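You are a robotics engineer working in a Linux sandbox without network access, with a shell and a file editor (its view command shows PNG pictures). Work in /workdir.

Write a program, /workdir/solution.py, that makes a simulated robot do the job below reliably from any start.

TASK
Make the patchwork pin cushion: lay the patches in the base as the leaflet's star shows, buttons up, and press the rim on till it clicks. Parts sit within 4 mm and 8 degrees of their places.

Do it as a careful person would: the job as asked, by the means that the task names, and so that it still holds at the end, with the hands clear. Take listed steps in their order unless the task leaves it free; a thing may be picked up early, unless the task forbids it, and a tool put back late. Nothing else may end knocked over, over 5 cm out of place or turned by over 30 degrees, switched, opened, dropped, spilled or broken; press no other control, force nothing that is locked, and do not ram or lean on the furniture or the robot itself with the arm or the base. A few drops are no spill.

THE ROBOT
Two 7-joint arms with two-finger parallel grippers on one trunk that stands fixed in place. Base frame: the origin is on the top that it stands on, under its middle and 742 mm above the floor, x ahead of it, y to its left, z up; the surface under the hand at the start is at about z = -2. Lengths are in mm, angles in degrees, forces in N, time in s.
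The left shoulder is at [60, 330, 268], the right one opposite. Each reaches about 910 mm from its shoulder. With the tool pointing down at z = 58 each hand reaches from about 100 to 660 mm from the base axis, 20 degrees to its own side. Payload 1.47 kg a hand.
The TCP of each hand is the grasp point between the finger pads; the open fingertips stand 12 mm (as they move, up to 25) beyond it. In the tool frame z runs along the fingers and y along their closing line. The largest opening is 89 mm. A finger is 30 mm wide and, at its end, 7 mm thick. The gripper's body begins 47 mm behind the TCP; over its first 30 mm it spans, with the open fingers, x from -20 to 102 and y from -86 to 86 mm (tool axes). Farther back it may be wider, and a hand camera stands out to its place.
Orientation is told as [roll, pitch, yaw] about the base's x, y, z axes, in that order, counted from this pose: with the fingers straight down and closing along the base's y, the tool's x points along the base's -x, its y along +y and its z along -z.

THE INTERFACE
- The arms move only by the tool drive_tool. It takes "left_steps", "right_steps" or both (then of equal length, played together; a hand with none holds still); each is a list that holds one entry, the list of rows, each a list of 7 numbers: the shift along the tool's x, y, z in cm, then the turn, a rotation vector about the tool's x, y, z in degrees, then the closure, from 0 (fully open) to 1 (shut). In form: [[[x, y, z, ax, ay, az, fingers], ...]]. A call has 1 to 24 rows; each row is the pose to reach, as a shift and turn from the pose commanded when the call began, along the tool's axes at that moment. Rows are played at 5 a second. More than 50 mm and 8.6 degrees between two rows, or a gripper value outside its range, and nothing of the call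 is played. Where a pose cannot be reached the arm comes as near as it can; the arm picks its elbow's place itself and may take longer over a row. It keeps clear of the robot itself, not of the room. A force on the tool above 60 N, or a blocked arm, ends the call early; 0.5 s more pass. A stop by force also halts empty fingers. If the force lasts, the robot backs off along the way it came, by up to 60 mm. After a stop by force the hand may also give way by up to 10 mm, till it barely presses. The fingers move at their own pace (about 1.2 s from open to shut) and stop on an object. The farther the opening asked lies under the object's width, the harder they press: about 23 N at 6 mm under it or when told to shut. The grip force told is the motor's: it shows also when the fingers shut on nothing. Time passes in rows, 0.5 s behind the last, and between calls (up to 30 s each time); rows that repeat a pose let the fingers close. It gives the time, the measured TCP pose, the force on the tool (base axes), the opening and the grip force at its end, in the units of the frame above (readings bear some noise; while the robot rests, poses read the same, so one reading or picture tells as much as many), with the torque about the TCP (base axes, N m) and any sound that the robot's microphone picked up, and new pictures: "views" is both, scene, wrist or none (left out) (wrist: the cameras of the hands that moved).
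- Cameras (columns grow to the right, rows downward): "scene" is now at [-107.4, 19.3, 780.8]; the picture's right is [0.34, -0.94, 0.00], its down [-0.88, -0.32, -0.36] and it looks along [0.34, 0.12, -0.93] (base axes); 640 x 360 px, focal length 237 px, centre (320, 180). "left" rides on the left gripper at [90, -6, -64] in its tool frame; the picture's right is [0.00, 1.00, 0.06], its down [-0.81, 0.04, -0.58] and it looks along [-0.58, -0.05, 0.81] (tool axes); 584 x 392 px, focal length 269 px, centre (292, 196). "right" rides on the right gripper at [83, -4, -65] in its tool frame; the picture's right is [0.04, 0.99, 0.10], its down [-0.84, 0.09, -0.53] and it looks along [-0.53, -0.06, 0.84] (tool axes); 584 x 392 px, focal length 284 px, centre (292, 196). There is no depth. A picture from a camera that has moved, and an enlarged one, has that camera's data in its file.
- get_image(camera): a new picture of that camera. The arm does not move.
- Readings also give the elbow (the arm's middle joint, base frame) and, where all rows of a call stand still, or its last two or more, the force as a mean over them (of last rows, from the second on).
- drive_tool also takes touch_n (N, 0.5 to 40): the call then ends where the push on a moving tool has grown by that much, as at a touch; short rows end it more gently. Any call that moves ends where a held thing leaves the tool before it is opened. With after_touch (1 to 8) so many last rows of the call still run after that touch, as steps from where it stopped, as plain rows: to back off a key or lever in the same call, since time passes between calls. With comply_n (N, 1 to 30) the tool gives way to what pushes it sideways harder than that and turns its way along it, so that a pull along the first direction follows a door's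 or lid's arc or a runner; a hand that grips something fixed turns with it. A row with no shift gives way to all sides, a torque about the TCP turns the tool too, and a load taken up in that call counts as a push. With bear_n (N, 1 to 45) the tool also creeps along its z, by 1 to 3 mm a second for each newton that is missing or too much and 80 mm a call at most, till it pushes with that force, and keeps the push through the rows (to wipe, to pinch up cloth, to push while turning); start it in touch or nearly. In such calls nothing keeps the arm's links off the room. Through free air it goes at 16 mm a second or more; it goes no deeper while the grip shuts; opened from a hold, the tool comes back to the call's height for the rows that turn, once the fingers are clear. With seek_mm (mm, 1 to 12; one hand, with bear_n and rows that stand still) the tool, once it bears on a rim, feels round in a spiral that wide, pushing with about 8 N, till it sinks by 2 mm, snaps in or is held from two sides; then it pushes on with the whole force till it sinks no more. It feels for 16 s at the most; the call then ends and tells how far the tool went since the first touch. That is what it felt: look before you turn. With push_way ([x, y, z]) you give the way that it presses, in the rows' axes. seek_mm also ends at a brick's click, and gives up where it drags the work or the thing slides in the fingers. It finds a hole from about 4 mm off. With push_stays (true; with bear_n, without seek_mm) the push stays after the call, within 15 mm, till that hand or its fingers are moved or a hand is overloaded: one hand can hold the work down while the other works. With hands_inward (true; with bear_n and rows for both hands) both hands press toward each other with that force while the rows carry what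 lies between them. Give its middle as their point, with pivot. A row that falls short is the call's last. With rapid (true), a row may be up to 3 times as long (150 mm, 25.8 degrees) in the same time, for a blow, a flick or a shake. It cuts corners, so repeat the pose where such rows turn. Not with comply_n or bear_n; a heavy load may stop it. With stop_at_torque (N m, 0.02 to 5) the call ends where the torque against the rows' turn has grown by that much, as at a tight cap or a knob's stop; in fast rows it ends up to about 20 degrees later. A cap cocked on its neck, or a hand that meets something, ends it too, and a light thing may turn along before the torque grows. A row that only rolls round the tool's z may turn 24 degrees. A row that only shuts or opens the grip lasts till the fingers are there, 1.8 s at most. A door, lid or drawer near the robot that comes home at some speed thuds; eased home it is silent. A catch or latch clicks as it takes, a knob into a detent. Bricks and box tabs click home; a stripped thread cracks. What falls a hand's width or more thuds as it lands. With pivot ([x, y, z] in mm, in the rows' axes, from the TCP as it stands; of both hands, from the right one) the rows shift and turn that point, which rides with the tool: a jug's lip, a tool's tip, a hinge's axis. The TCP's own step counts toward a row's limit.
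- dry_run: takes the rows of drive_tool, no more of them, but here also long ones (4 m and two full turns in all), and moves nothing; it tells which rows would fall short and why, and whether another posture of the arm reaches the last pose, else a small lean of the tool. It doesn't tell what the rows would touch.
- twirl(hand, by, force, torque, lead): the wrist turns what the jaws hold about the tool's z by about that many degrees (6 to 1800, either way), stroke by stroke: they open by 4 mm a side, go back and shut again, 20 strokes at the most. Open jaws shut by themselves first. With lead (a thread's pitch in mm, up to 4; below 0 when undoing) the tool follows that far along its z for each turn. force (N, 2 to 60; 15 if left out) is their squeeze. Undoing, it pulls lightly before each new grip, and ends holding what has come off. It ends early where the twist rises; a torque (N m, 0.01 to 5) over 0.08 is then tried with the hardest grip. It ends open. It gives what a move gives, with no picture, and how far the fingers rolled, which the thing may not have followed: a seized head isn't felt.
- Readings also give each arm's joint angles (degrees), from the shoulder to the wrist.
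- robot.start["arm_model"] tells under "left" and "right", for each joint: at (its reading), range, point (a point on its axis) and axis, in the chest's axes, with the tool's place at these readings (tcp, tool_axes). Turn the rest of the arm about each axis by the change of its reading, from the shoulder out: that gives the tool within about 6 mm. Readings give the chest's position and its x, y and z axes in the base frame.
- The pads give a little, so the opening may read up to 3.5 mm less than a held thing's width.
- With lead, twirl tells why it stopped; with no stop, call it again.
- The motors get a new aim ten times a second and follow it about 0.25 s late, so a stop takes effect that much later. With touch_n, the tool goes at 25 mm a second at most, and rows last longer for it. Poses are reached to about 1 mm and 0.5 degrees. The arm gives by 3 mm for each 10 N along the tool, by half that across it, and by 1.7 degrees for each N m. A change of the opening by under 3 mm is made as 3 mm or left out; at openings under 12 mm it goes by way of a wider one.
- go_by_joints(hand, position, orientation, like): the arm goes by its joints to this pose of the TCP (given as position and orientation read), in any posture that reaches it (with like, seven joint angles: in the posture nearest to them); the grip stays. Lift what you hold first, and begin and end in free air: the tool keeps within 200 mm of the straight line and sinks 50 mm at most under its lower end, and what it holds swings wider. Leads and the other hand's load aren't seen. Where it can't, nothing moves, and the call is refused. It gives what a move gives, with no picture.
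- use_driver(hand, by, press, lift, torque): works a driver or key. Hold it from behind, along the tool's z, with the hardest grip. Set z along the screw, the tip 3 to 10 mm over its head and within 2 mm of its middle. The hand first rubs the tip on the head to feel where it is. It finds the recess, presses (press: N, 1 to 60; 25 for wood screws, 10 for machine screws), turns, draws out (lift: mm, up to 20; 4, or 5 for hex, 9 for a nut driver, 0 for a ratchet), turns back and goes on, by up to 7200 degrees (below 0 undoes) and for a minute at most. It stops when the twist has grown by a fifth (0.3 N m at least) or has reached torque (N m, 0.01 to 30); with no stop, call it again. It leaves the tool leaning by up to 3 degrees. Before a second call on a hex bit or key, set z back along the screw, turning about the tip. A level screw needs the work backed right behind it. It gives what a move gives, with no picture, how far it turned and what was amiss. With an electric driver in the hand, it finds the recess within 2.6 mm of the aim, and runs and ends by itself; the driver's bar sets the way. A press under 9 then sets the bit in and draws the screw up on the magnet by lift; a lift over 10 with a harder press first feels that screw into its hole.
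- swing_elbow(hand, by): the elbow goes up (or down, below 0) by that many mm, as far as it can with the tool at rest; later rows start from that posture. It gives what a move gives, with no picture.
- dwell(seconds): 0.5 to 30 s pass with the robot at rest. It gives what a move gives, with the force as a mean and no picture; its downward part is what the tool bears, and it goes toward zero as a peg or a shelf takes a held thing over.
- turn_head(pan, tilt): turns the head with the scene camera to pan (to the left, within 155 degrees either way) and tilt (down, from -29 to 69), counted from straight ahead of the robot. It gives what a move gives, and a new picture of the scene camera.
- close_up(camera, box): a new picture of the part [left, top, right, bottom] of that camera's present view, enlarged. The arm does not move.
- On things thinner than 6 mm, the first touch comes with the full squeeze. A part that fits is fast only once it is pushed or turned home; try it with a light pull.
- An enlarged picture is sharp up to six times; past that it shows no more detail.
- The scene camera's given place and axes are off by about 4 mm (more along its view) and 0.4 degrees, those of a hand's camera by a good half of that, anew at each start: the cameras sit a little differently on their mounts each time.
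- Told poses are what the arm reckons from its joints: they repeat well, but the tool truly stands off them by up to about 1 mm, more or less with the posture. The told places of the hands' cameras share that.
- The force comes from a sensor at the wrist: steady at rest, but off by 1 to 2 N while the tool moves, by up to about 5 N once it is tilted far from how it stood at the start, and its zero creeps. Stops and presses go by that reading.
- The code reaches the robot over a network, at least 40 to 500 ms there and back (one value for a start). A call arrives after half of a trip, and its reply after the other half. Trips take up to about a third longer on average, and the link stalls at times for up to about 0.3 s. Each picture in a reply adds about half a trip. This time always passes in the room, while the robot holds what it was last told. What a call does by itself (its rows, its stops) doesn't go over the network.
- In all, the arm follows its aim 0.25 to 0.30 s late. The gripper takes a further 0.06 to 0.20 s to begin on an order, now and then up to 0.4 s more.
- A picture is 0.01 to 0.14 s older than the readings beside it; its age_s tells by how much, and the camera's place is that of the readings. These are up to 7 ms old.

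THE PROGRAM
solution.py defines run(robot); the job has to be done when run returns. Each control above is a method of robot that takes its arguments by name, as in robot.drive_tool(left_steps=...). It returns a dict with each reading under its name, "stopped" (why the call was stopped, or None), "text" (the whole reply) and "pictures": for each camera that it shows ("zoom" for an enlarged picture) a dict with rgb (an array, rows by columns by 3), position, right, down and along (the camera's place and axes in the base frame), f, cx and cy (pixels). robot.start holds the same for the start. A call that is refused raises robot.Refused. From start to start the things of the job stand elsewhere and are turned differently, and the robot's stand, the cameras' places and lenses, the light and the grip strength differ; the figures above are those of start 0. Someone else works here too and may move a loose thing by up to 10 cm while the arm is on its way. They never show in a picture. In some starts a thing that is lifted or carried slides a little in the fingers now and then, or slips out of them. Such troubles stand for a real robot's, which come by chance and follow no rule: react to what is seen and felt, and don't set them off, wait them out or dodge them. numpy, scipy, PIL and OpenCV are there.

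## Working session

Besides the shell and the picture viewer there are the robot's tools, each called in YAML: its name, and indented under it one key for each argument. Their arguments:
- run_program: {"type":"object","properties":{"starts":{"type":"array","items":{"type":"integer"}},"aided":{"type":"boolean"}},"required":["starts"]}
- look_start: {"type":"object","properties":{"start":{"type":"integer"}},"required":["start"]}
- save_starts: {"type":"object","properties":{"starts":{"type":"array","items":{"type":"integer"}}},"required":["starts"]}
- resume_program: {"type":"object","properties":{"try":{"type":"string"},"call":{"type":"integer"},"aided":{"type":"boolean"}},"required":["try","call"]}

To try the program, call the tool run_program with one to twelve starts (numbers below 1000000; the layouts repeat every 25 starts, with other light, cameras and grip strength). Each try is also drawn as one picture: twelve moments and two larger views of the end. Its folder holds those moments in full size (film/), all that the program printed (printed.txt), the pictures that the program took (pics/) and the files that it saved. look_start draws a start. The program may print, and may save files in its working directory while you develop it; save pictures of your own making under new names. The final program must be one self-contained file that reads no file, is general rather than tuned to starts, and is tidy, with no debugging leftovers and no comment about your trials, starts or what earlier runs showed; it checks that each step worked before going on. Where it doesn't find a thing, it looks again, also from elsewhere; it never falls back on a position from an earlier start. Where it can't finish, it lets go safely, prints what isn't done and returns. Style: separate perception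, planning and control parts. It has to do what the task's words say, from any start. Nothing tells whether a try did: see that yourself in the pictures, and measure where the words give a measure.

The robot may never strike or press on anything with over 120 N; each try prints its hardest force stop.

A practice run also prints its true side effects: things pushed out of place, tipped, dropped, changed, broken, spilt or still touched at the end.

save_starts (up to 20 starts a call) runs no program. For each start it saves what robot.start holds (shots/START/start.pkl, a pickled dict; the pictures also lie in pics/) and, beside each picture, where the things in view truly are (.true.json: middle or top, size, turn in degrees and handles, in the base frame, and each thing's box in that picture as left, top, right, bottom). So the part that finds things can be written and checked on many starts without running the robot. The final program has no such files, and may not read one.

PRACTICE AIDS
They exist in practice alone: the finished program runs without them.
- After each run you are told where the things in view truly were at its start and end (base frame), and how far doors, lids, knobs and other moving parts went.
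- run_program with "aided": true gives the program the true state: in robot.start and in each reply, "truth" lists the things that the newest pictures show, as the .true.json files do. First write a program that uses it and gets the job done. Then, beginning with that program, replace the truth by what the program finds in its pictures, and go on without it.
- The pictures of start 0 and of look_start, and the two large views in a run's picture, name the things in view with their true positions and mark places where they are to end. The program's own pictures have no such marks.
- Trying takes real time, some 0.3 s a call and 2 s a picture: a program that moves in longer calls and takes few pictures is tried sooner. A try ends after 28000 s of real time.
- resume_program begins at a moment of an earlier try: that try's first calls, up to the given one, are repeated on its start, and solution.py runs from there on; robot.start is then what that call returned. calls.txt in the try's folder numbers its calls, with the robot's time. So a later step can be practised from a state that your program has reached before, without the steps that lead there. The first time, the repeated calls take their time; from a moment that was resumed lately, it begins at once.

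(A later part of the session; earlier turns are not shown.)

View /workdir/dev/m.png

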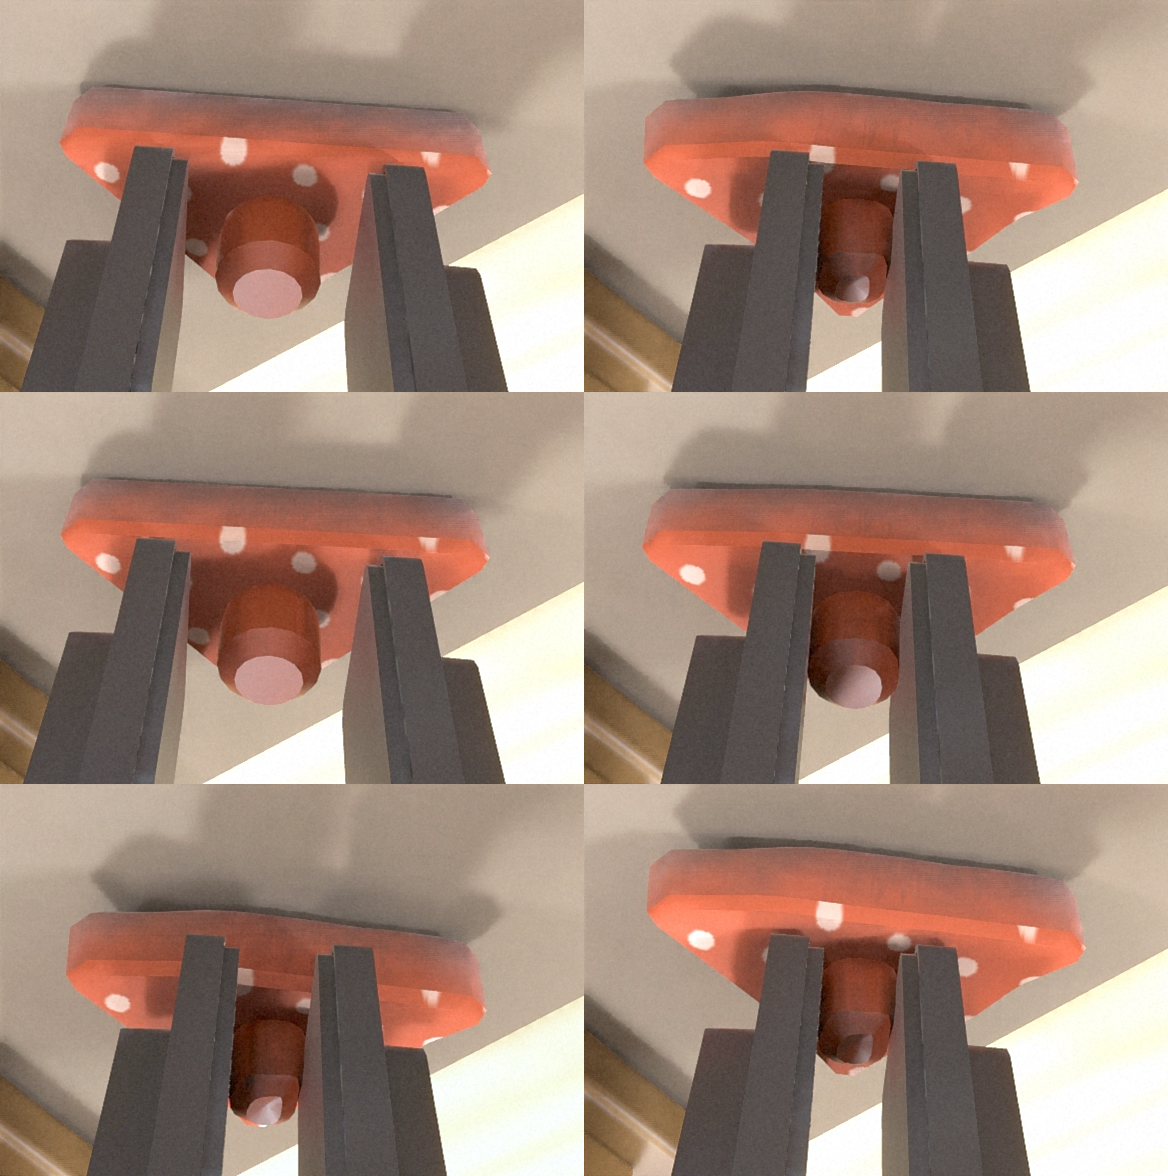

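```bash
cd /workdir && ls && ls src dev && wc -l src/* && cat dev/build.sh && cat src/00_head.py src/10_geom.py src/12_solid.py src/15_parts.py src/17_robot.py
```

```text
dev
pics
runs
shots
solution.py
src
start0
dev:
build.sh
calf.py
calp.py
ex1.py
ex2.py
ex3.py
ex4.py
ex5.py
ex6.py
gj.py
head.py
held.py
kin0.py
lay.png
lay.py
lay.txt
lay2.py
leaf.py
logger.py
m.png
m2.png
meas.py
mont.py
ov.py
ov2.py
ov3.py
pic.py
scenes0.png
scenes18.png
scenes9.png
sol.py
t1.py
t2.py
t3.py
t4.py
t5.py
t6.py
t7.py
t8.py
tail.py
tl.py
trace.py
truth.py
u.py

src:
00_head.py
10_geom.py
12_solid.py
15_parts.py
17_robot.py
20_view.py
22_fit.py
24_find.py
30_scene.py
40_kin.py
42_room.py
44_plan.py
50_arm.py
60_job.py
70_run.py
   14 src/00_head.py
  118 src/10_geom.py
   90 src/12_solid.py
  161 src/15_parts.py
   42 src/17_robot.py
   57 src/20_view.py
  116 src/22_fit.py
  161 src/24_find.py
  108 src/30_scene.py
   93 src/40_kin.py
  155 src/42_room.py
  142 src/44_plan.py
  139 src/50_arm.py
  282 src/60_job.py
  136 src/70_run.py
 1814 total
#!/bin/bash
# build.sh dev : traced build ; build.sh final : clean build
cd /workdir; cat src/[0-9]*.py dev/trace.py > dev/sol.py
if [ "$1" = dev ]; then shift; cat dev/sol.py dev/logger.py "$@" dev/tail.py > solution.py; fi
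if [ "$1" = final ]; then cat src/[0-9]*.py | grep -v '^ *TRACE(' > solution.py; fi
"""Makes the patchwork pin cushion: lays thirteen patches as a star and presses the rim on.

Lengths are in mm, angles in degrees, places in the robot's base frame.
"""
import itertools
from dataclasses import dataclass, field, replace

import cv2
import numpy as np
from scipy import ndimage
from scipy.spatial import ConvexHull
from scipy.spatial.distance import cdist
from scipy.spatial.transform import Rotation


# ---------------------------------------------------------------------------------------------
# Geometry
# ---------------------------------------------------------------------------------------------

HANDS = ("left", "right")
UP = np.array([0.0, 0.0, 1.0])
TOOL_DOWN = np.diag([-1.0, 1.0, -1.0])


def turn(axis, degrees):
    """Rotation matrices about a base axis (0, 1 or 2) for one angle or an array of angles."""
    a = np.radians(degrees)
    i, j = (axis + 1) % 3, (axis + 2) % 3
    m = np.zeros(np.shape(a) + (3, 3))
    m[..., axis, axis] = 1.0
    m[..., i, i] = m[..., j, j] = np.cos(a)
    m[..., j, i], m[..., i, j] = np.sin(a), -np.sin(a)
    return m


def from_rotvec(degrees):
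    return Rotation.from_rotvec(degrees, degrees=True).as_matrix()


def to_rotvec(matrix):
    return Rotation.from_matrix(matrix).as_rotvec(degrees=True)


def wrap(degrees, period=360.0):
    return (degrees + period / 2) % period - period / 2


def heading(vector):
    return float(np.degrees(np.arctan2(vector[1], vector[0])))


def direction(degrees):
    return turn(2, degrees)[..., 0]


def length(vectors):
    return np.linalg.norm(vectors, axis=-1)


def unit(vectors):
    return vectors / np.maximum(length(vectors), 1e-9)[..., None]


def apart(a, b):
    """Level distance between two places."""
    return length(np.asarray(a)[..., :2] - np.asarray(b)[..., :2])


def at_height(places, z):
    """The given places (two or three coordinates each) at the height z."""
    flat = np.asarray(places, float)[..., :2]
    return np.concatenate([flat, np.broadcast_to(z, flat.shape[:-1])[..., None]], axis=-1)


@dataclass(frozen=True, eq=False)
class Pose:
    """A place p and axes R (as columns)."""
    p: np.ndarray
    R: np.ndarray

    @staticmethod
    def flat(place, yaw):
        return Pose(np.array(place, float), turn(2, yaw))

    @staticmethod
    def tool(place, yaw, pitch=0.0):
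        """A tool pose with a level closing line; a positive pitch raises the camera's side."""
        return Pose(np.array(place, float), turn(2, yaw) @ turn(1, pitch) @ TOOL_DOWN)

    def __matmul__(self, other):
        return Pose(self.p + self.R @ other.p, self.R @ other.R)

    def inverse(self):
        return Pose(-self.R.T @ self.p, self.R.T)

    def out(self, points):
        """Points of this frame in the frame around it."""
        return np.asarray(points, float) @ self.R.T + self.p

    def into(self, points):
        return (np.asarray(points, float) - self.p) @ self.R

    def moved(self, shift):
        return Pose(self.p + shift, self.R)

    def raised(self, by):
        return self.moved(by * UP)

    def backed(self, by):
        """Drawn back along its own z."""
        return self.moved(-by * self.R[:, 2])

    def spun(self, degrees):
        """Turned about its own z."""
        return Pose(self.p, self.R @ turn(2, degrees))

    def towards(self, other, share):
        swing = to_rotvec(self.R.T @ other.R)
        return Pose(self.p + share * (other.p - self.p), self.R @ from_rotvec(share * swing))

    def gap(self, other):
        """Distance and angle to another pose."""
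        return float(length(other.p - self.p)), float(length(to_rotvec(self.R.T @ other.R)))

    @property
    def yaw(self):
        return wrap(heading(self.R[:, 1]) - 90.0)

    @property
    def tilt(self):
        return float(np.degrees(np.arccos(np.clip(self.R[2, 2], -1, 1))))



@dataclass(frozen=True, eq=False)
class Solid:
    """A convex body: the points x with normals @ x <= reach."""
    normals: np.ndarray
    reach: np.ndarray

    @staticmethod
    def around(points):
        planes = np.unique(ConvexHull(points).equations.round(5), axis=0)
        return Solid(planes[:, :3], -planes[:, 3])

    @staticmethod
    def box(xs, ys, zs):
        return Solid(np.vstack([np.eye(3), -np.eye(3)]),
                     np.array([max(xs), max(ys), max(zs), -min(xs), -min(ys), -min(zs)], float))

    def placed(self, pose):
        normals = self.normals @ pose.R.T
        return Solid(normals, self.reach + normals @ pose.p)

    def grown(self, by):
        return Solid(self.normals, self.reach + by)

    def holds(self, points):
        return (points @ self.normals.T <= self.reach).all(axis=-1)

    def hides(self, points, eye):
        """Which points have this body between them and the eye."""
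        slack = self.reach - eye @ self.normals.T
        rate = (points - eye) @ self.normals.T
        rate = np.where(np.abs(rate) < 1e-9, 1e-9, rate)
        share = slack / rate
        enters = np.where(rate < 0, share, 0.0).max(axis=-1)
        leaves = np.where(rate > 0, share, 1.0).min(axis=-1)
        return enters < leaves


@dataclass(frozen=True, eq=False)
class Balls:
    """A body made of spheres."""
    middles: np.ndarray
    radii: np.ndarray

    def hides(self, points, eye):
        rays, offsets = points - eye, self.middles - eye
        along = unit(rays) @ offsets.T
        nearest = np.clip(along, 0.0, length(rays)[..., None])
        return (length(offsets) ** 2 + nearest * (nearest - 2 * along) < self.radii ** 2).any(-1)

    def distance(self, points):
        gaps = cdist(points.reshape(-1, 3), self.middles) - self.radii
        return gaps.min(axis=1).reshape(points.shape[:-1])


@dataclass(frozen=True, eq=False)
class Block:
    """A box given by the pose of its middle and its half sizes."""
    pose: Pose
    half: tuple

    def distance(self, points):
        return length(np.maximum(np.abs(self.pose.into(points)) - self.half, 0.0))

    def hides(self, points, eye):
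        return Solid.box(*((-h, h) for h in self.half)).placed(self.pose).hides(points, eye)


def hidden(points, eye, bodies):
    covered = np.zeros(np.shape(points - eye)[:-1], bool)
    for body in bodies:
        covered |= body.hides(points, eye)
    return covered


def cut_line(a, b, pitch, trim=0.0):
    """A line as an array (n, 2, 3) of short pieces, leaving out `trim` at both ends."""
    a, b = np.asarray(a, float), np.asarray(b, float)
    inset = trim * unit(b - a)
    count = max(1, round((length(b - a) - 2 * trim) / pitch))
    stops = np.linspace(a + inset, b - inset, count + 1)
    return np.stack([stops[:-1], stops[1:]], axis=1)


def cut_loop(corners, z, pitch, trim=0.0):
    """The sides of a level polygon as short pieces; sides too short to trim are left out."""
    corners = at_height(corners, z)
    sides = zip(corners, np.roll(corners, -1, axis=0))
    return np.concatenate([cut_line(a, b, pitch, trim) for a, b in sides if length(b - a) > 4 * trim])


# ---------------------------------------------------------------------------------------------
# The kit
# ---------------------------------------------------------------------------------------------

BOARD = 8.0         # thickness of the project board
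PATCH_TOP = 14.0    # heights over a part's own underside
BUTTON_TOP = 26.0
BASE_FLOOR = 10.0
WALL_TOP = 22.0
RIM_TOP = 20.0
RIM_SEAT = 10.0     # the seated rim's underside over the base's
BUTTON_WIDTH = 14.0
BAR_WIDTH = 21.5    # of the rim's four bars
BAR_MIDDLE = 80.0


@dataclass(frozen=True, eq=False)
class Shape:
    """The look of a part in its own frame, whose origin is on its underside."""
    edges: np.ndarray        # short pieces (n, 2, 3) of its edges
    bulk: tuple              # the solids that it is made of
    period: float = 360.0    # the turn after which it looks the same
    plan: np.ndarray = None  # longer pieces of its level top outline
    face: np.ndarray = None  # points that show its colour

    def outline(self, eye):
        return self.edges[~hidden(self.edges.mean(axis=1), eye, self.bulk)]

    def only(self, chosen):
        return replace(self, edges=self.edges[chosen])

    def alike(self, pose, model):
        """Of the poses that look the same as `pose`, the one turned most like the model."""
        spin = wrap(model.yaw - pose.yaw)
        return pose.spun(spin - wrap(spin, self.period))

    @property
    def radius(self):
        return float(length(self.edges[..., :2]).max())

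    @property
    def core(self):
        """A radius that lies wholly inside the outline."""
        return 0.5 * self.radius * (0.75 if self.period > 90.0 else 1.3)


def square(half):
    return half * np.array([[1.0, 1.0], [-1.0, 1.0], [-1.0, -1.0], [1.0, -1.0]])


def circle(radius, count=12):
    return radius * direction(np.arange(count) * 360.0 / count)[:, :2]


def frame_bars(inner, outer, heights):
    bar = Solid.box((inner, outer), (-outer, outer), heights).grown(-0.3)
    return tuple(bar.placed(Pose.flat(np.zeros(3), yaw)) for yaw in (0, 90, 180, 270))


def patch_shape(corners, period):
    """A padded prism with its button over the origin."""
    button = circle(BUTTON_WIDTH / 2 * 1.02)
    edges = [cut_loop(corners, 12.0, 6.5, 1.5), cut_loop(corners, 2.4, 6.5, 1.5),
             cut_loop(button, 23.4, 9.0), cut_loop(circle(4.7, 8), BUTTON_TOP, 9.0)]
    body = Solid.around(np.concatenate([at_height(0.99 * corners, z) for z in (0.0, 11.9)]))
    knob = Solid.around(np.concatenate([at_height(button, z) for z in (12.0, 23.2)]))
    face = cut_loop(0.8 * corners, PATCH_TOP, 3.0)[:, 0]
    return Shape(np.concatenate(edges), (body, knob), period, cut_loop(corners, 12.0, 18.0, 2.0), face)


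def base_shape():
    loops = ((90.5, 9.3), (82.5, 21.8), (73.0, 21.8), (73.0, BASE_FLOOR))
    edges = np.concatenate([cut_loop(square(half), z, 20.0, 4.0) for half, z in loops])
    plan = np.concatenate([cut_loop(square(half), 18.0, 28.0, 4.0) for half in (90.0, 73.0)])
    return Shape(edges, frame_bars(73.0, 82.5, (0.0, 21.8)), 90.0, plan,
                 cut_loop(square(78.0), WALL_TOP, 10.0)[:, 0])


def rim_shape():
    loops = ((90.5, 19.7), (69.3, 19.7))
    edges = np.concatenate([cut_loop(square(half), z, 16.0, 3.0) for half, z in loops])
    plan = np.concatenate([cut_loop(square(half), 18.0, 28.0, 4.0) for half, _ in loops])
    bulk = frame_bars(69.3, 90.5, (12.0, 19.7)) + frame_bars(83.0, 90.5, (0.0, 19.7))
    return Shape(edges, bulk, 90.0, plan, cut_loop(square(BAR_MIDDLE), RIM_TOP, 10.0)[:, 0])


def leaflet_shape():
    """A sheet that faces -y and leans on two ribs over a foot plate."""
    sheet = np.array([[-210, -95, 4], [210, -95, 4], [210, 57, 264], [-210, 57, 264]], float)
    lines = list(zip(sheet, np.roll(sheet, -1, axis=0))) + [((-210, 96, 2), (210, 96, 2))]
    for side in (-1, 1):
        lines += [((210 * side, -95, 2), (210 * side, 96, 2)),
                  ((124 * side, 89, 3), (124 * side, 27, 210))]
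    edges = np.concatenate([cut_line(a, b, 50.0, 5.0) for a, b in lines])
    slab = Solid.around(np.concatenate([sheet + 2 * UP, sheet - 2 * UP])).grown(-0.5)
    return Shape(edges, (slab,))


SQUARE = patch_shape(np.concatenate([[[23.6, -21.1], [23.6, 21.1]] @ turn(2, yaw)[:2, :2].T
                                     for yaw in (0, 90, 180, 270)]), 90.0)
# A triangle's x points from its button to its long side.
TRIANGLE = patch_shape(np.array([[13.5, -27.5], [13.5, 27.5], [10.7, 30.3], [-18.0, 1.6],
                                 [-18.0, -1.6], [10.7, -30.3]]), 360.0)
SHAPES = {"blue": SQUARE, "yellow": SQUARE, "red": TRIANGLE, "cream": TRIANGLE,
          "base": base_shape(), "rim": rim_shape(), "leaflet": leaflet_shape()}


# Laid among others, a patch shows only its top; a triangle bulges where the fingers squeeze it.
LAID = {kind: shape.only(shape.edges[:, 0, 2] > 10.0) for kind, shape in SHAPES.items()}
HELD = {kind: shape.only(np.abs(shape.edges[..., 1]).min(axis=1) > 13.0) if shape is TRIANGLE else shape
        for kind, shape in SHAPES.items()}


@dataclass(frozen=True, eq=False)
class Place:
    """A part's place in the base's frame.

    The part is let down where it has most room and then slid out of the way of the next ones.
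    """
    home: Pose
    entry: np.ndarray  # shifts from home
    snug: np.ndarray


def places(count, home, yaw=0.0, entry=(0.0, 0.0), snug=(0.0, 0.0), z=BASE_FLOOR):
    """A place and its copies round the base's middle."""
    quarters = [Pose.flat(np.zeros(3), 90.0 * i) for i in range(count)]
    return [Place(quarter @ Pose.flat((*home, z), yaw), *quarter.out(at_height([entry, snug], 0.0)))
            for quarter in quarters]


# The leaflet's star, in the leaflet's order.
STAR = {"blue": places(4, (48.0, 48.0), 0.0, (-3.0, -3.0), (1.0, 1.0)),
        "red": places(4, (-9.9, 38.1), 45.0, (1.6, 1.9), (-0.9, -4.4)),
        "cream": places(4, (9.9, 57.9), 225.0, (-1.0, -1.4), (1.2, 1.0)),
        "yellow": places(1, (0.0, 0.0))}
PLACES = {**STAR, "rim": places(1, (0.0, 0.0), z=RIM_SEAT + 1.0)}
KIT = {"base": 1, **{kind: len(its_places) for kind, its_places in PLACES.items()}}
MIDDLE_GAP = 26.0  # how far from the middle the red triangles must lie to let the last patch in


@dataclass(eq=False)
class Part:
    """A part as last seen; it has a place once it lies in the cushion."""
    kind: str
    pose: Pose
    score: float = 1.0
    place: Place = None

    @property
    def shape(self):
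        return SHAPES[self.kind]

    @property
    def name(self):
        return f"a {self.kind} patch" if self.kind in STAR else f"the {self.kind}"

    def bulk(self):
        return [solid.placed(self.pose).grown(1.0) for solid in self.shape.bulk]


# ---------------------------------------------------------------------------------------------
# The robot's own measures
# ---------------------------------------------------------------------------------------------

WIDEST = 88.7
FINGER_TIP = 25.2  # how far the nearly shut fingers stand beyond the TCP
SHUT_TIP = 24.4
FINGER_HALF = 15.0
FINGER_THICKNESS = 7.0
HAND_CAMERA = np.array([86.0, -5.0, -65.0])
CLEAR_SIGHT = np.array([-0.38, 0.0, 0.925])  # a hand camera's line of sight past the fingers
POST = (Balls(np.array([[0.0, 0.0, 10.0]]), np.array([54.0])),
        Block(Pose.flat((-20, 0, 90), 0), (102, 28, 22)),
        Block(Pose.flat((-100, 0, 130), 0), (40, 38, 35)),
        Block(Pose(np.array([-92.0, 0.0, 420.0]), turn(1, -12.7)), (22, 20, 350)))
HEAD = Block(Pose.flat((-140, 0, 780), 0), (80, 80, 70))


def finger_end(opening):
    """How far the fingers are seen to stand beyond the TCP; they swing on 55 mm links."""
    return np.sqrt(55.0 ** 2 - ((opening - 17.0) / 2) ** 2) - 32.03


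def finger_shape(opening):
    """The fingers' outline as their own camera sees it, in the tool's frame."""
    lines = (((16.0, 7.27, -1.0), (16.0, 7.27, -15.0), 5.0), ((16.0, 3.0, 0.0), (16.0, 6.5, 0.0), 1.8),
             ((11.0, 0.0, 0.5), (-11.0, 0.0, 0.5), 7.0), ((-13.8, 0.0, -3.5), (-13.8, 0.0, -27.5), 8.0),
             ((11.0, 12.06, -20.0), (11.0, 12.06, -34.0), 7.0))
    one = np.concatenate([cut_line(*line) for line in lines]) + [0.0, opening / 2, finger_end(opening)]
    return Shape(np.concatenate([one, one * [1, -1, 1]]), ())


def finger_bulk(tool, opening):
    """Solids round the fingers and their links."""
    profiles = (((-0.5, 1.0), (8.0, 1.0), (8.0, -45.0), (-0.5, -45.0)),
                ((0.0, -17.0), (13.0, -17.0), (17.0, -48.0), (0.0, -48.0)),
                ((0.0, -45.0), (17.0, -45.0), (55.0, -85.0), (0.0, -85.0)))
    return [Solid.around(tool.out([(x, side * (opening / 2 + y), finger_end(opening) + z)
                                   for x in (-15.5, 16.5) for y, z in profile]))
            for profile in profiles for side in (-1, 1)]
```

```bash
cd /workdir && cat src/20_view.py src/22_fit.py src/24_find.py
```

```text
# ---------------------------------------------------------------------------------------------
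# Perception
# ---------------------------------------------------------------------------------------------

@dataclass(frozen=True, eq=False)
class View:
    """A picture, its camera, and the bodies known to stand in its way."""
    rgb: np.ndarray
    camera: Pose
    f: float
    centre: np.ndarray
    blockers: tuple = ()

    @staticmethod
    def of(picture):
        axes = np.column_stack([picture[name] for name in ("right", "down", "along")])
        return View(np.asarray(picture["rgb"], np.float32),
                    Pose(np.asarray(picture["position"], float), axes),
                    float(picture["f"]), np.array([picture["cx"], picture["cy"]], float))

    @property
    def size(self):
        return np.array(self.rgb.shape[1::-1], float)

    def behind(self, bodies):
        return replace(self, blockers=self.blockers + tuple(bodies))

    def project(self, points):
        local = self.camera.into(points)
        return self.centre + self.f * local[..., :2] / np.maximum(local[..., 2:], 1.0)

    def shows(self, points):
        pixels = self.project(points)
        inside = ((pixels > 2.0) & (pixels < self.size - 2.0)).all(axis=-1)
        return inside & ~hidden(points, self.camera.p, self.blockers)

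    def pixel_size(self, points):
        return np.maximum(self.camera.into(points)[..., 2], 1.0) / self.f

    def sample(self, pixels):
        grid = np.clip(pixels - 0.5, -1e4, 1e4).astype(np.float32).reshape(len(pixels), -1, 2)
        colours = cv2.remap(self.rgb, grid, None, cv2.INTER_LINEAR, borderMode=cv2.BORDER_REPLICATE)
        return colours.reshape(pixels.shape[:-1] + (3,))

    def colour(self, points):
        """The usual colour at those of the points that are in sight."""
        shown = points[self.shows(points)]
        return np.median(self.sample(self.project(shown)), axis=0) if len(shown) else np.zeros(3)

    def box(self, points):
        """The part of the picture that holds these points."""
        pixels = self.project(points).reshape(-1, 2)
        low = np.clip(np.floor(pixels.min(axis=0)), 0, self.size - 40)
        high = np.clip(np.ceil(pixels.max(axis=0)), low + 40, self.size)
        return [int(v) for v in (*low, *high)]


class EdgeScan:
    """How strong an edge the picture has at each distance beside some pieces of line."""

    def __init__(self, view, pieces, reach):
        self.view, self.middles = view, pieces.mean(axis=1)
        self.scale = view.pixel_size(self.middles)
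        ends = view.project(pieces)
        along = unit(ends[:, 1] - ends[:, 0])
        self.across = np.stack([along[:, 1], -along[:, 0]], axis=1)
        self.step = float(np.median(self.scale)) / 2
        self.half = int(reach / self.step) + 8
        offsets = np.arange(-self.half, self.half + 1) * self.step / self.scale[:, None]
        spots = np.linspace(ends[:, 0], ends[:, 1], 9, axis=1)
        pixels = spots[:, None] + offsets[:, :, None, None] * self.across[:, None, None]
        ranked = np.sort(view.sample(pixels), axis=2)  # the middle values pass over printed dots
        profile = ranked[:, :, 2:6].mean(axis=2)
        slope = length(ndimage.gaussian_filter1d(profile, 1.8, axis=1, order=1))
        level = ndimage.uniform_filter1d(length(profile), 25, axis=1) + 60.0
        self.slope = slope
        self.strength = slope / (slope + 0.014 * level)

    def shifts(self, motions):
        """How far each piece moves across itself for motions (pieces, k, 3) of its middle."""
        moved = self.view.project(self.middles[:, None] + 0.01 * motions)
        pixels = (moved - self.view.project(self.middles)[:, None]) / 0.01
        return np.einsum("nki,ni->nk", pixels, self.across) * self.scale[:, None]

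    def support(self, offsets, slack):
        """Edge strength within `slack` of the offsets (..., pieces)."""
        size = 2 * int(slack / self.step) + 1
        spread = ndimage.maximum_filter1d(self.strength, size, axis=1)
        spread = ndimage.uniform_filter1d(spread, size, axis=1)
        index = np.clip(np.rint(offsets / self.step).astype(int) + self.half, 0, 2 * self.half)
        return spread[np.arange(len(spread)), index]

    def peaks(self, offsets, slack):
        """Place and strength of the best edge near each offset."""
        s, rows = self.slope, np.arange(len(self.slope))
        places = (np.arange(1, 2 * self.half) - self.half) * self.step
        summit = (s[:, 1:-1] >= s[:, :-2]) & (s[:, 1:-1] > s[:, 2:])
        nearness = np.exp(-0.5 * ((places - offsets[:, None]) / slack) ** 2)
        k = np.argmax(summit * nearness * s[:, 1:-1], axis=1)
        before, top, after = s[rows, k], s[rows, k + 1], s[rows, k + 2]
        fine = np.clip(0.5 * (after - before) / np.maximum(2 * top - before - after, 1e-6), -1, 1)
        return places[k] + fine * self.step, self.strength[rows, k + 1] * summit[rows, k]


@dataclass(frozen=True, eq=False)
class Fit:
    pose: Pose
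    score: float  # mean edge strength along the visible outline, 0 to 1
    seen: float   # the share of the outline that was in sight


def best_motion(scan, shifts, ranges, finest):
    """Coarse-to-fine search for the small motion that puts the most pieces on edges."""
    lever = np.maximum(np.abs(shifts).max(axis=0), 1e-3)
    spans = ranges * lever
    step = max(finest, spans.max() / 6)
    while np.prod(2 * np.floor(spans / step + 0.4) + 1) > 6000:
        step *= 1.2
    counts = np.floor(spans / step + 0.4).astype(int)
    tries = np.array(list(itertools.product(*(range(-n, n + 1) for n in counts)))) * step / lever
    while True:
        merit = scan.support(tries @ shifts.T, 0.6 * step).mean(axis=1)
        merit -= 0.01 * ((tries / np.maximum(ranges, 1e-6)) ** 2).sum(axis=1)
        tries = tries[np.argsort(-merit)[:12]]
        if step <= finest:
            return tries[0]
        step /= 2
        around = itertools.product(*((-1, 0, 1) if span > 0.6 * step else (0,) for span in spans))
        tries = (tries[:, None] + np.array(list(around)) * step / lever).reshape(-1, 6)
        tries = np.unique(np.clip(tries, -ranges, ranges).round(4), axis=0)


def fit_edges(view, shape, pose, ranges, axes=np.eye(3)):
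    """Moves a shape from a pose till its edges lie on the picture's.

    The six ranges bound the shifts along `axes` and the turns about them.
    """
    ranges = np.array(ranges, float)
    firmness = np.diag(1 / np.maximum(ranges / 2, 1e-3) ** 2)
    total, fit = np.zeros(6), Fit(pose, 0.0, 0.0)
    for share in (1.0, 0.25, 0.0):
        pieces = fit.pose.out(shape.outline(fit.pose.into(view.camera.p)))
        clear = view.shows(pieces).all(axis=1)
        pieces = pieces[clear]
        if len(pieces) < 5:
            return Fit(fit.pose, 0.0, 0.0)
        arms = pieces.mean(axis=1) - fit.pose.p
        motions = np.concatenate([np.broadcast_to(axes.T, (len(arms), 3, 3)),
                                  np.radians(np.cross(axes.T, arms[:, None]))], axis=1)
        scan = EdgeScan(view, pieces, 2.0 + share * length(length(motions).max(axis=0) * ranges))
        shifts = scan.shifts(motions)
        noise = max(0.2, scan.step)
        motion = best_motion(scan, shifts, share * ranges, 2 * noise)
        for slack in (3 * noise, 2 * noise, 2 * noise, 1.5 * noise):
            places, strength = scan.peaks(shifts @ motion, 3 * noise)
            weight = strength / (1 + ((places - shifts @ motion) / slack) ** 2) ** 2 / noise ** 2
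            motion = np.linalg.solve(shifts.T @ (weight[:, None] * shifts) + firmness,
                                     shifts.T @ (weight * places) - firmness @ total)
        total += motion
        agreement = np.exp(-0.5 * ((places - shifts @ motion) / (2.5 * noise)) ** 2)
        moved = Pose(fit.pose.p + axes @ motion[:3], from_rotvec(axes @ motion[3:]) @ fit.pose.R)
        fit = Fit(moved, float(np.mean(strength * agreement)), float(clear.mean()))
    return fit


def fit_plainly(view, shape, pose, ranges, further, axes=np.eye(3)):
    """A fit within `ranges`, or within the `further` ones too where that is clearly better."""
    plain = fit_edges(view, shape, pose, ranges, axes)
    free = fit_edges(view, shape, plain.pose, further, axes)
    TRACE('plainly', plain, free)
    return free if free.score > plain.score + 0.06 else plain


EDGE_BINS = 24
LIKELY = 0.68  # the score from which a sighting counts
CERTAIN = 2.0  # the score of a part that a hand has measured
TABLE = ((-160.0, 1040.0), (-720.0, 720.0))  # where on the top parts are looked for


def level_grid(xs, ys, step, z):
    rows, columns = np.meshgrid(np.arange(*xs, step), np.arange(*ys, step), indexing="ij")
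    return np.stack([rows, columns, np.full_like(rows, z)], axis=-1)


def edge_maps(image, run):
    """For each of EDGE_BINS directions, how well a straight edge `run` pixels long shows (0 to 1).

    Directions count from the array's first axis towards its second.
    """
    half = int(run / 2) + 3
    rows, columns = np.mgrid[-half:half + 1, -half:half + 1]
    level = cv2.blur(length(image), (2 * half + 1,) * 2) + 60.0
    maps = []
    for c, s, _ in direction(np.arange(EDGE_BINS) * 180.0 / EDGE_BINS):
        along, across = rows * c + columns * s, columns * c - rows * s
        kernel = across * np.exp(-0.6 * across ** 2) * np.clip(run / 2 + 0.5 - np.abs(along), 0, 1)
        maps.append(length(cv2.filter2D(image, -1, kernel / np.abs(kernel).sum())))
    maps = np.array(maps)
    return maps / (maps + 0.015 * level + np.roll(maps, EDGE_BINS // 2, axis=0))


def edge_bin(vectors):
    angles = np.arctan2(vectors[..., 1], vectors[..., 0])
    return np.rint(angles / np.pi * EDGE_BINS).astype(int) % EDGE_BINS


class PlanView:
    """A view redrawn from above on the level z, with its straight edges."""

    STEP = 1.5

    def __init__(self, view, z, xs, ys):
        self.points = level_grid(xs, ys, self.STEP, z)
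        coarse = view.shows(self.points[::3, ::3]).astype(np.uint8)
        self.shown = cv2.resize(coarse, self.points.shape[1::-1]) > 0
        shrink = self.STEP / np.median(view.pixel_size(self.points))
        smooth = replace(view, rgb=cv2.GaussianBlur(view.rgb, (0, 0), np.clip(0.35 * shrink, 0.3, 3)))
        self.rgb = smooth.sample(view.project(self.points))
        maps = np.where(self.shown, edge_maps(self.rgb, 20.0 / self.STEP), np.float32(0.4))
        self.edges = [cv2.blur(cv2.dilate(m, np.ones((3, 3))), (3, 3)) for m in maps]

    def sightings(self, shape, least, most):
        """The poses at which a shape's top outline is best matched."""
        pad = int(shape.radius / self.STEP) + 2
        edges = [np.log(np.pad(m, pad, constant_values=0.4) + 0.01) for m in self.edges]
        rows, columns = self.shown.shape
        yaws = np.arange(0.0, shape.period, 7.5 if shape.radius < 50 else 2.5)
        merits = np.zeros((len(yaws), rows, columns), np.float32)
        for merit, yaw in zip(merits, yaws):
            pieces = shape.plan @ turn(2, yaw).T
            spots = np.rint(pieces.mean(axis=1) / self.STEP).astype(int) + pad
            for (i, j, _), k in zip(spots, edge_bin(pieces[:, 1] - pieces[:, 0])):
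                merit += edges[k][i:i + rows, j:j + columns]
        best = np.exp(merits.max(axis=0) / len(shape.plan)) * self.shown
        peaks = np.argwhere((best > least) & (best == ndimage.maximum_filter(best, 9)))
        peaks = sorted(map(tuple, peaks), key=lambda peak: -best[peak])[:most]
        return [Fit(Pose.flat(self.points[i, j], yaws[merits[:, i, j].argmax()])
                    .raised(-shape.plan[0, 0, 2]), float(best[i, j]), 1.0) for i, j in peaks]


def has_colour(kind, rgb):
    red, green, blue = np.moveaxis(rgb, -1, 0)
    if kind == "blue":
        return (blue > 1.15 * red) & (blue > 1.1 * green)
    if kind == "red":
        return (green < 0.52 * red) & (blue < 0.65 * red)
    if kind == "yellow":
        return (green > 0.58 * red) & (green < 1.05 * red) & (blue < 0.56 * green)
    if kind == "cream":
        return (green > 0.74 * red) & (green < 1.2 * red) & (blue > 0.62 * green) & (blue < 1.12 * red)
    return (green > 0.45 * red) & (green < 0.88 * red) & (blue < 0.68 * red) & (blue < green)


def colour_share(view, kind, pose):
    """The share of a part's visible face that has the colour of its kind."""
    face = pose.out(SHAPES[kind].face)
    face = face[view.shows(face)]
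    return float(has_colour(kind, view.sample(view.project(face))).mean()) if len(face) else 0.0


def rate_patch(view, kind, sighting):
    """A patch of this kind at a sighting, scored by its outline, colour and contrast."""
    shape = SHAPES[kind]
    fit = fit_edges(view, shape, sighting.pose, (4, 4, 0, 0, 0, 6))
    inside = view.colour(fit.pose.out(shape.face))
    around = view.sample(view.project(fit.pose.out(shape.face * [2.2, 2.2, 0.5])))
    contrast = np.minimum(length(around - inside) / (0.15 * length(inside) + 1.0), 1.0).mean()
    score = (0.75 * sighting.score + 0.35 * fit.score) * np.sqrt(contrast * fit.seen)
    score *= min(1.0, colour_share(view, kind, fit.pose) / 0.7)
    if kind == "cream":
        score *= min(1.0, inside[2] / max(np.percentile(around[:, 2], 75), 1.0)) ** 2
    return Part(kind, fit.pose, float(score))


def rate_frame(view, kind, sighting):
    """The base or the rim at a sighting; wood in the middle speaks for the base."""
    shape = SHAPES[kind]
    fit = fit_edges(view, shape, sighting.pose, (6, 6, 10, 0, 0, 2))
    wood = unit(view.colour(fit.pose.out(shape.face)))
    middle = unit(view.sample(view.project(fit.pose.out(0.5 * shape.face))))
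    wooden = (length(middle - wood) < 0.09).mean()
    return Part(kind, fit.pose, float(fit.score * fit.seen + (0.2 if kind == "base" else -0.2) * wooden
                                      + 0.05))


def find_parts(view, kinds, z, area, least=LIKELY):
    """All likely parts of these kinds that lie at about the height z among the points `area`."""
    spans = [(area[:, axis].min() - 30.0, area[:, axis].max() + 30.0) for axis in (0, 1)]
    plan = PlanView(view, z + PATCH_TOP, *spans)
    parts = []
    for kind in kinds:
        rate, most = (rate_patch, 25) if kind in STAR else (rate_frame, 3)
        parts += [rate(view, kind, sighting) for sighting in plan.sightings(SHAPES[kind], 0.55, most)
                  if colour_share(view, kind, sighting.pose) > 0.4]
    return distinct([part for part in parts if part.score > least])


def overlap(a, b):
    """Whether two sightings can only be one and the same thing."""
    if (a.kind in STAR) != (b.kind in STAR):
        return False
    return apart(a.pose.p, b.pose.p) < a.shape.core + b.shape.core


def distinct(parts):
    kept = []
    for part in sorted(parts, key=lambda part: -part.score):
        if not any(overlap(part, other) for other in kept):
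            kept.append(part)
    return kept


def find_leaflet(view, z):
    """The leaflet's best fit in a view of the whole table."""
    shape = SHAPES["leaflet"]
    edges = np.array([cv2.blur(cv2.dilate(m, np.ones((3, 3))), (3, 3)) for m in edge_maps(view.rgb, 15)])
    places = level_grid((100.0, 900.0), (-500.0, 500.0), 10.0, z).reshape(-1, 1, 3)
    pieces, limit = shape.edges[::2], view.size - 1
    tries = []
    for yaw in np.arange(0.0, 360.0, 3.0):
        axes = turn(2, yaw)
        ends = view.project(places[:, :, None] + pieces @ axes.T)
        runs = ends[:, :, 1] - ends[:, :, 0]
        spots = np.clip(ends[:, :, 0] + runs / 2, 0, limit).astype(int)
        found = edges[edge_bin(runs[..., ::-1]), spots[..., 1], spots[..., 0]]
        weights = np.minimum(length(runs), 12.0)
        weights *= ~hidden(pieces.mean(axis=1), (view.camera.p - places) @ axes, shape.bulk)
        merits = (weights * np.log(found + 0.05)).sum(axis=1) / weights.sum(axis=1)
        tries += [(merits[i], Pose(places[i, 0], axes)) for i in np.argsort(-merits)[:3]]
    tries.sort(key=lambda entry: -entry[0])
    return max((fit_edges(view, shape, pose, (12, 12, 6, 0, 0, 3)) for _, pose in tries[:40]),
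               key=lambda fit: fit.score * fit.seen)
```

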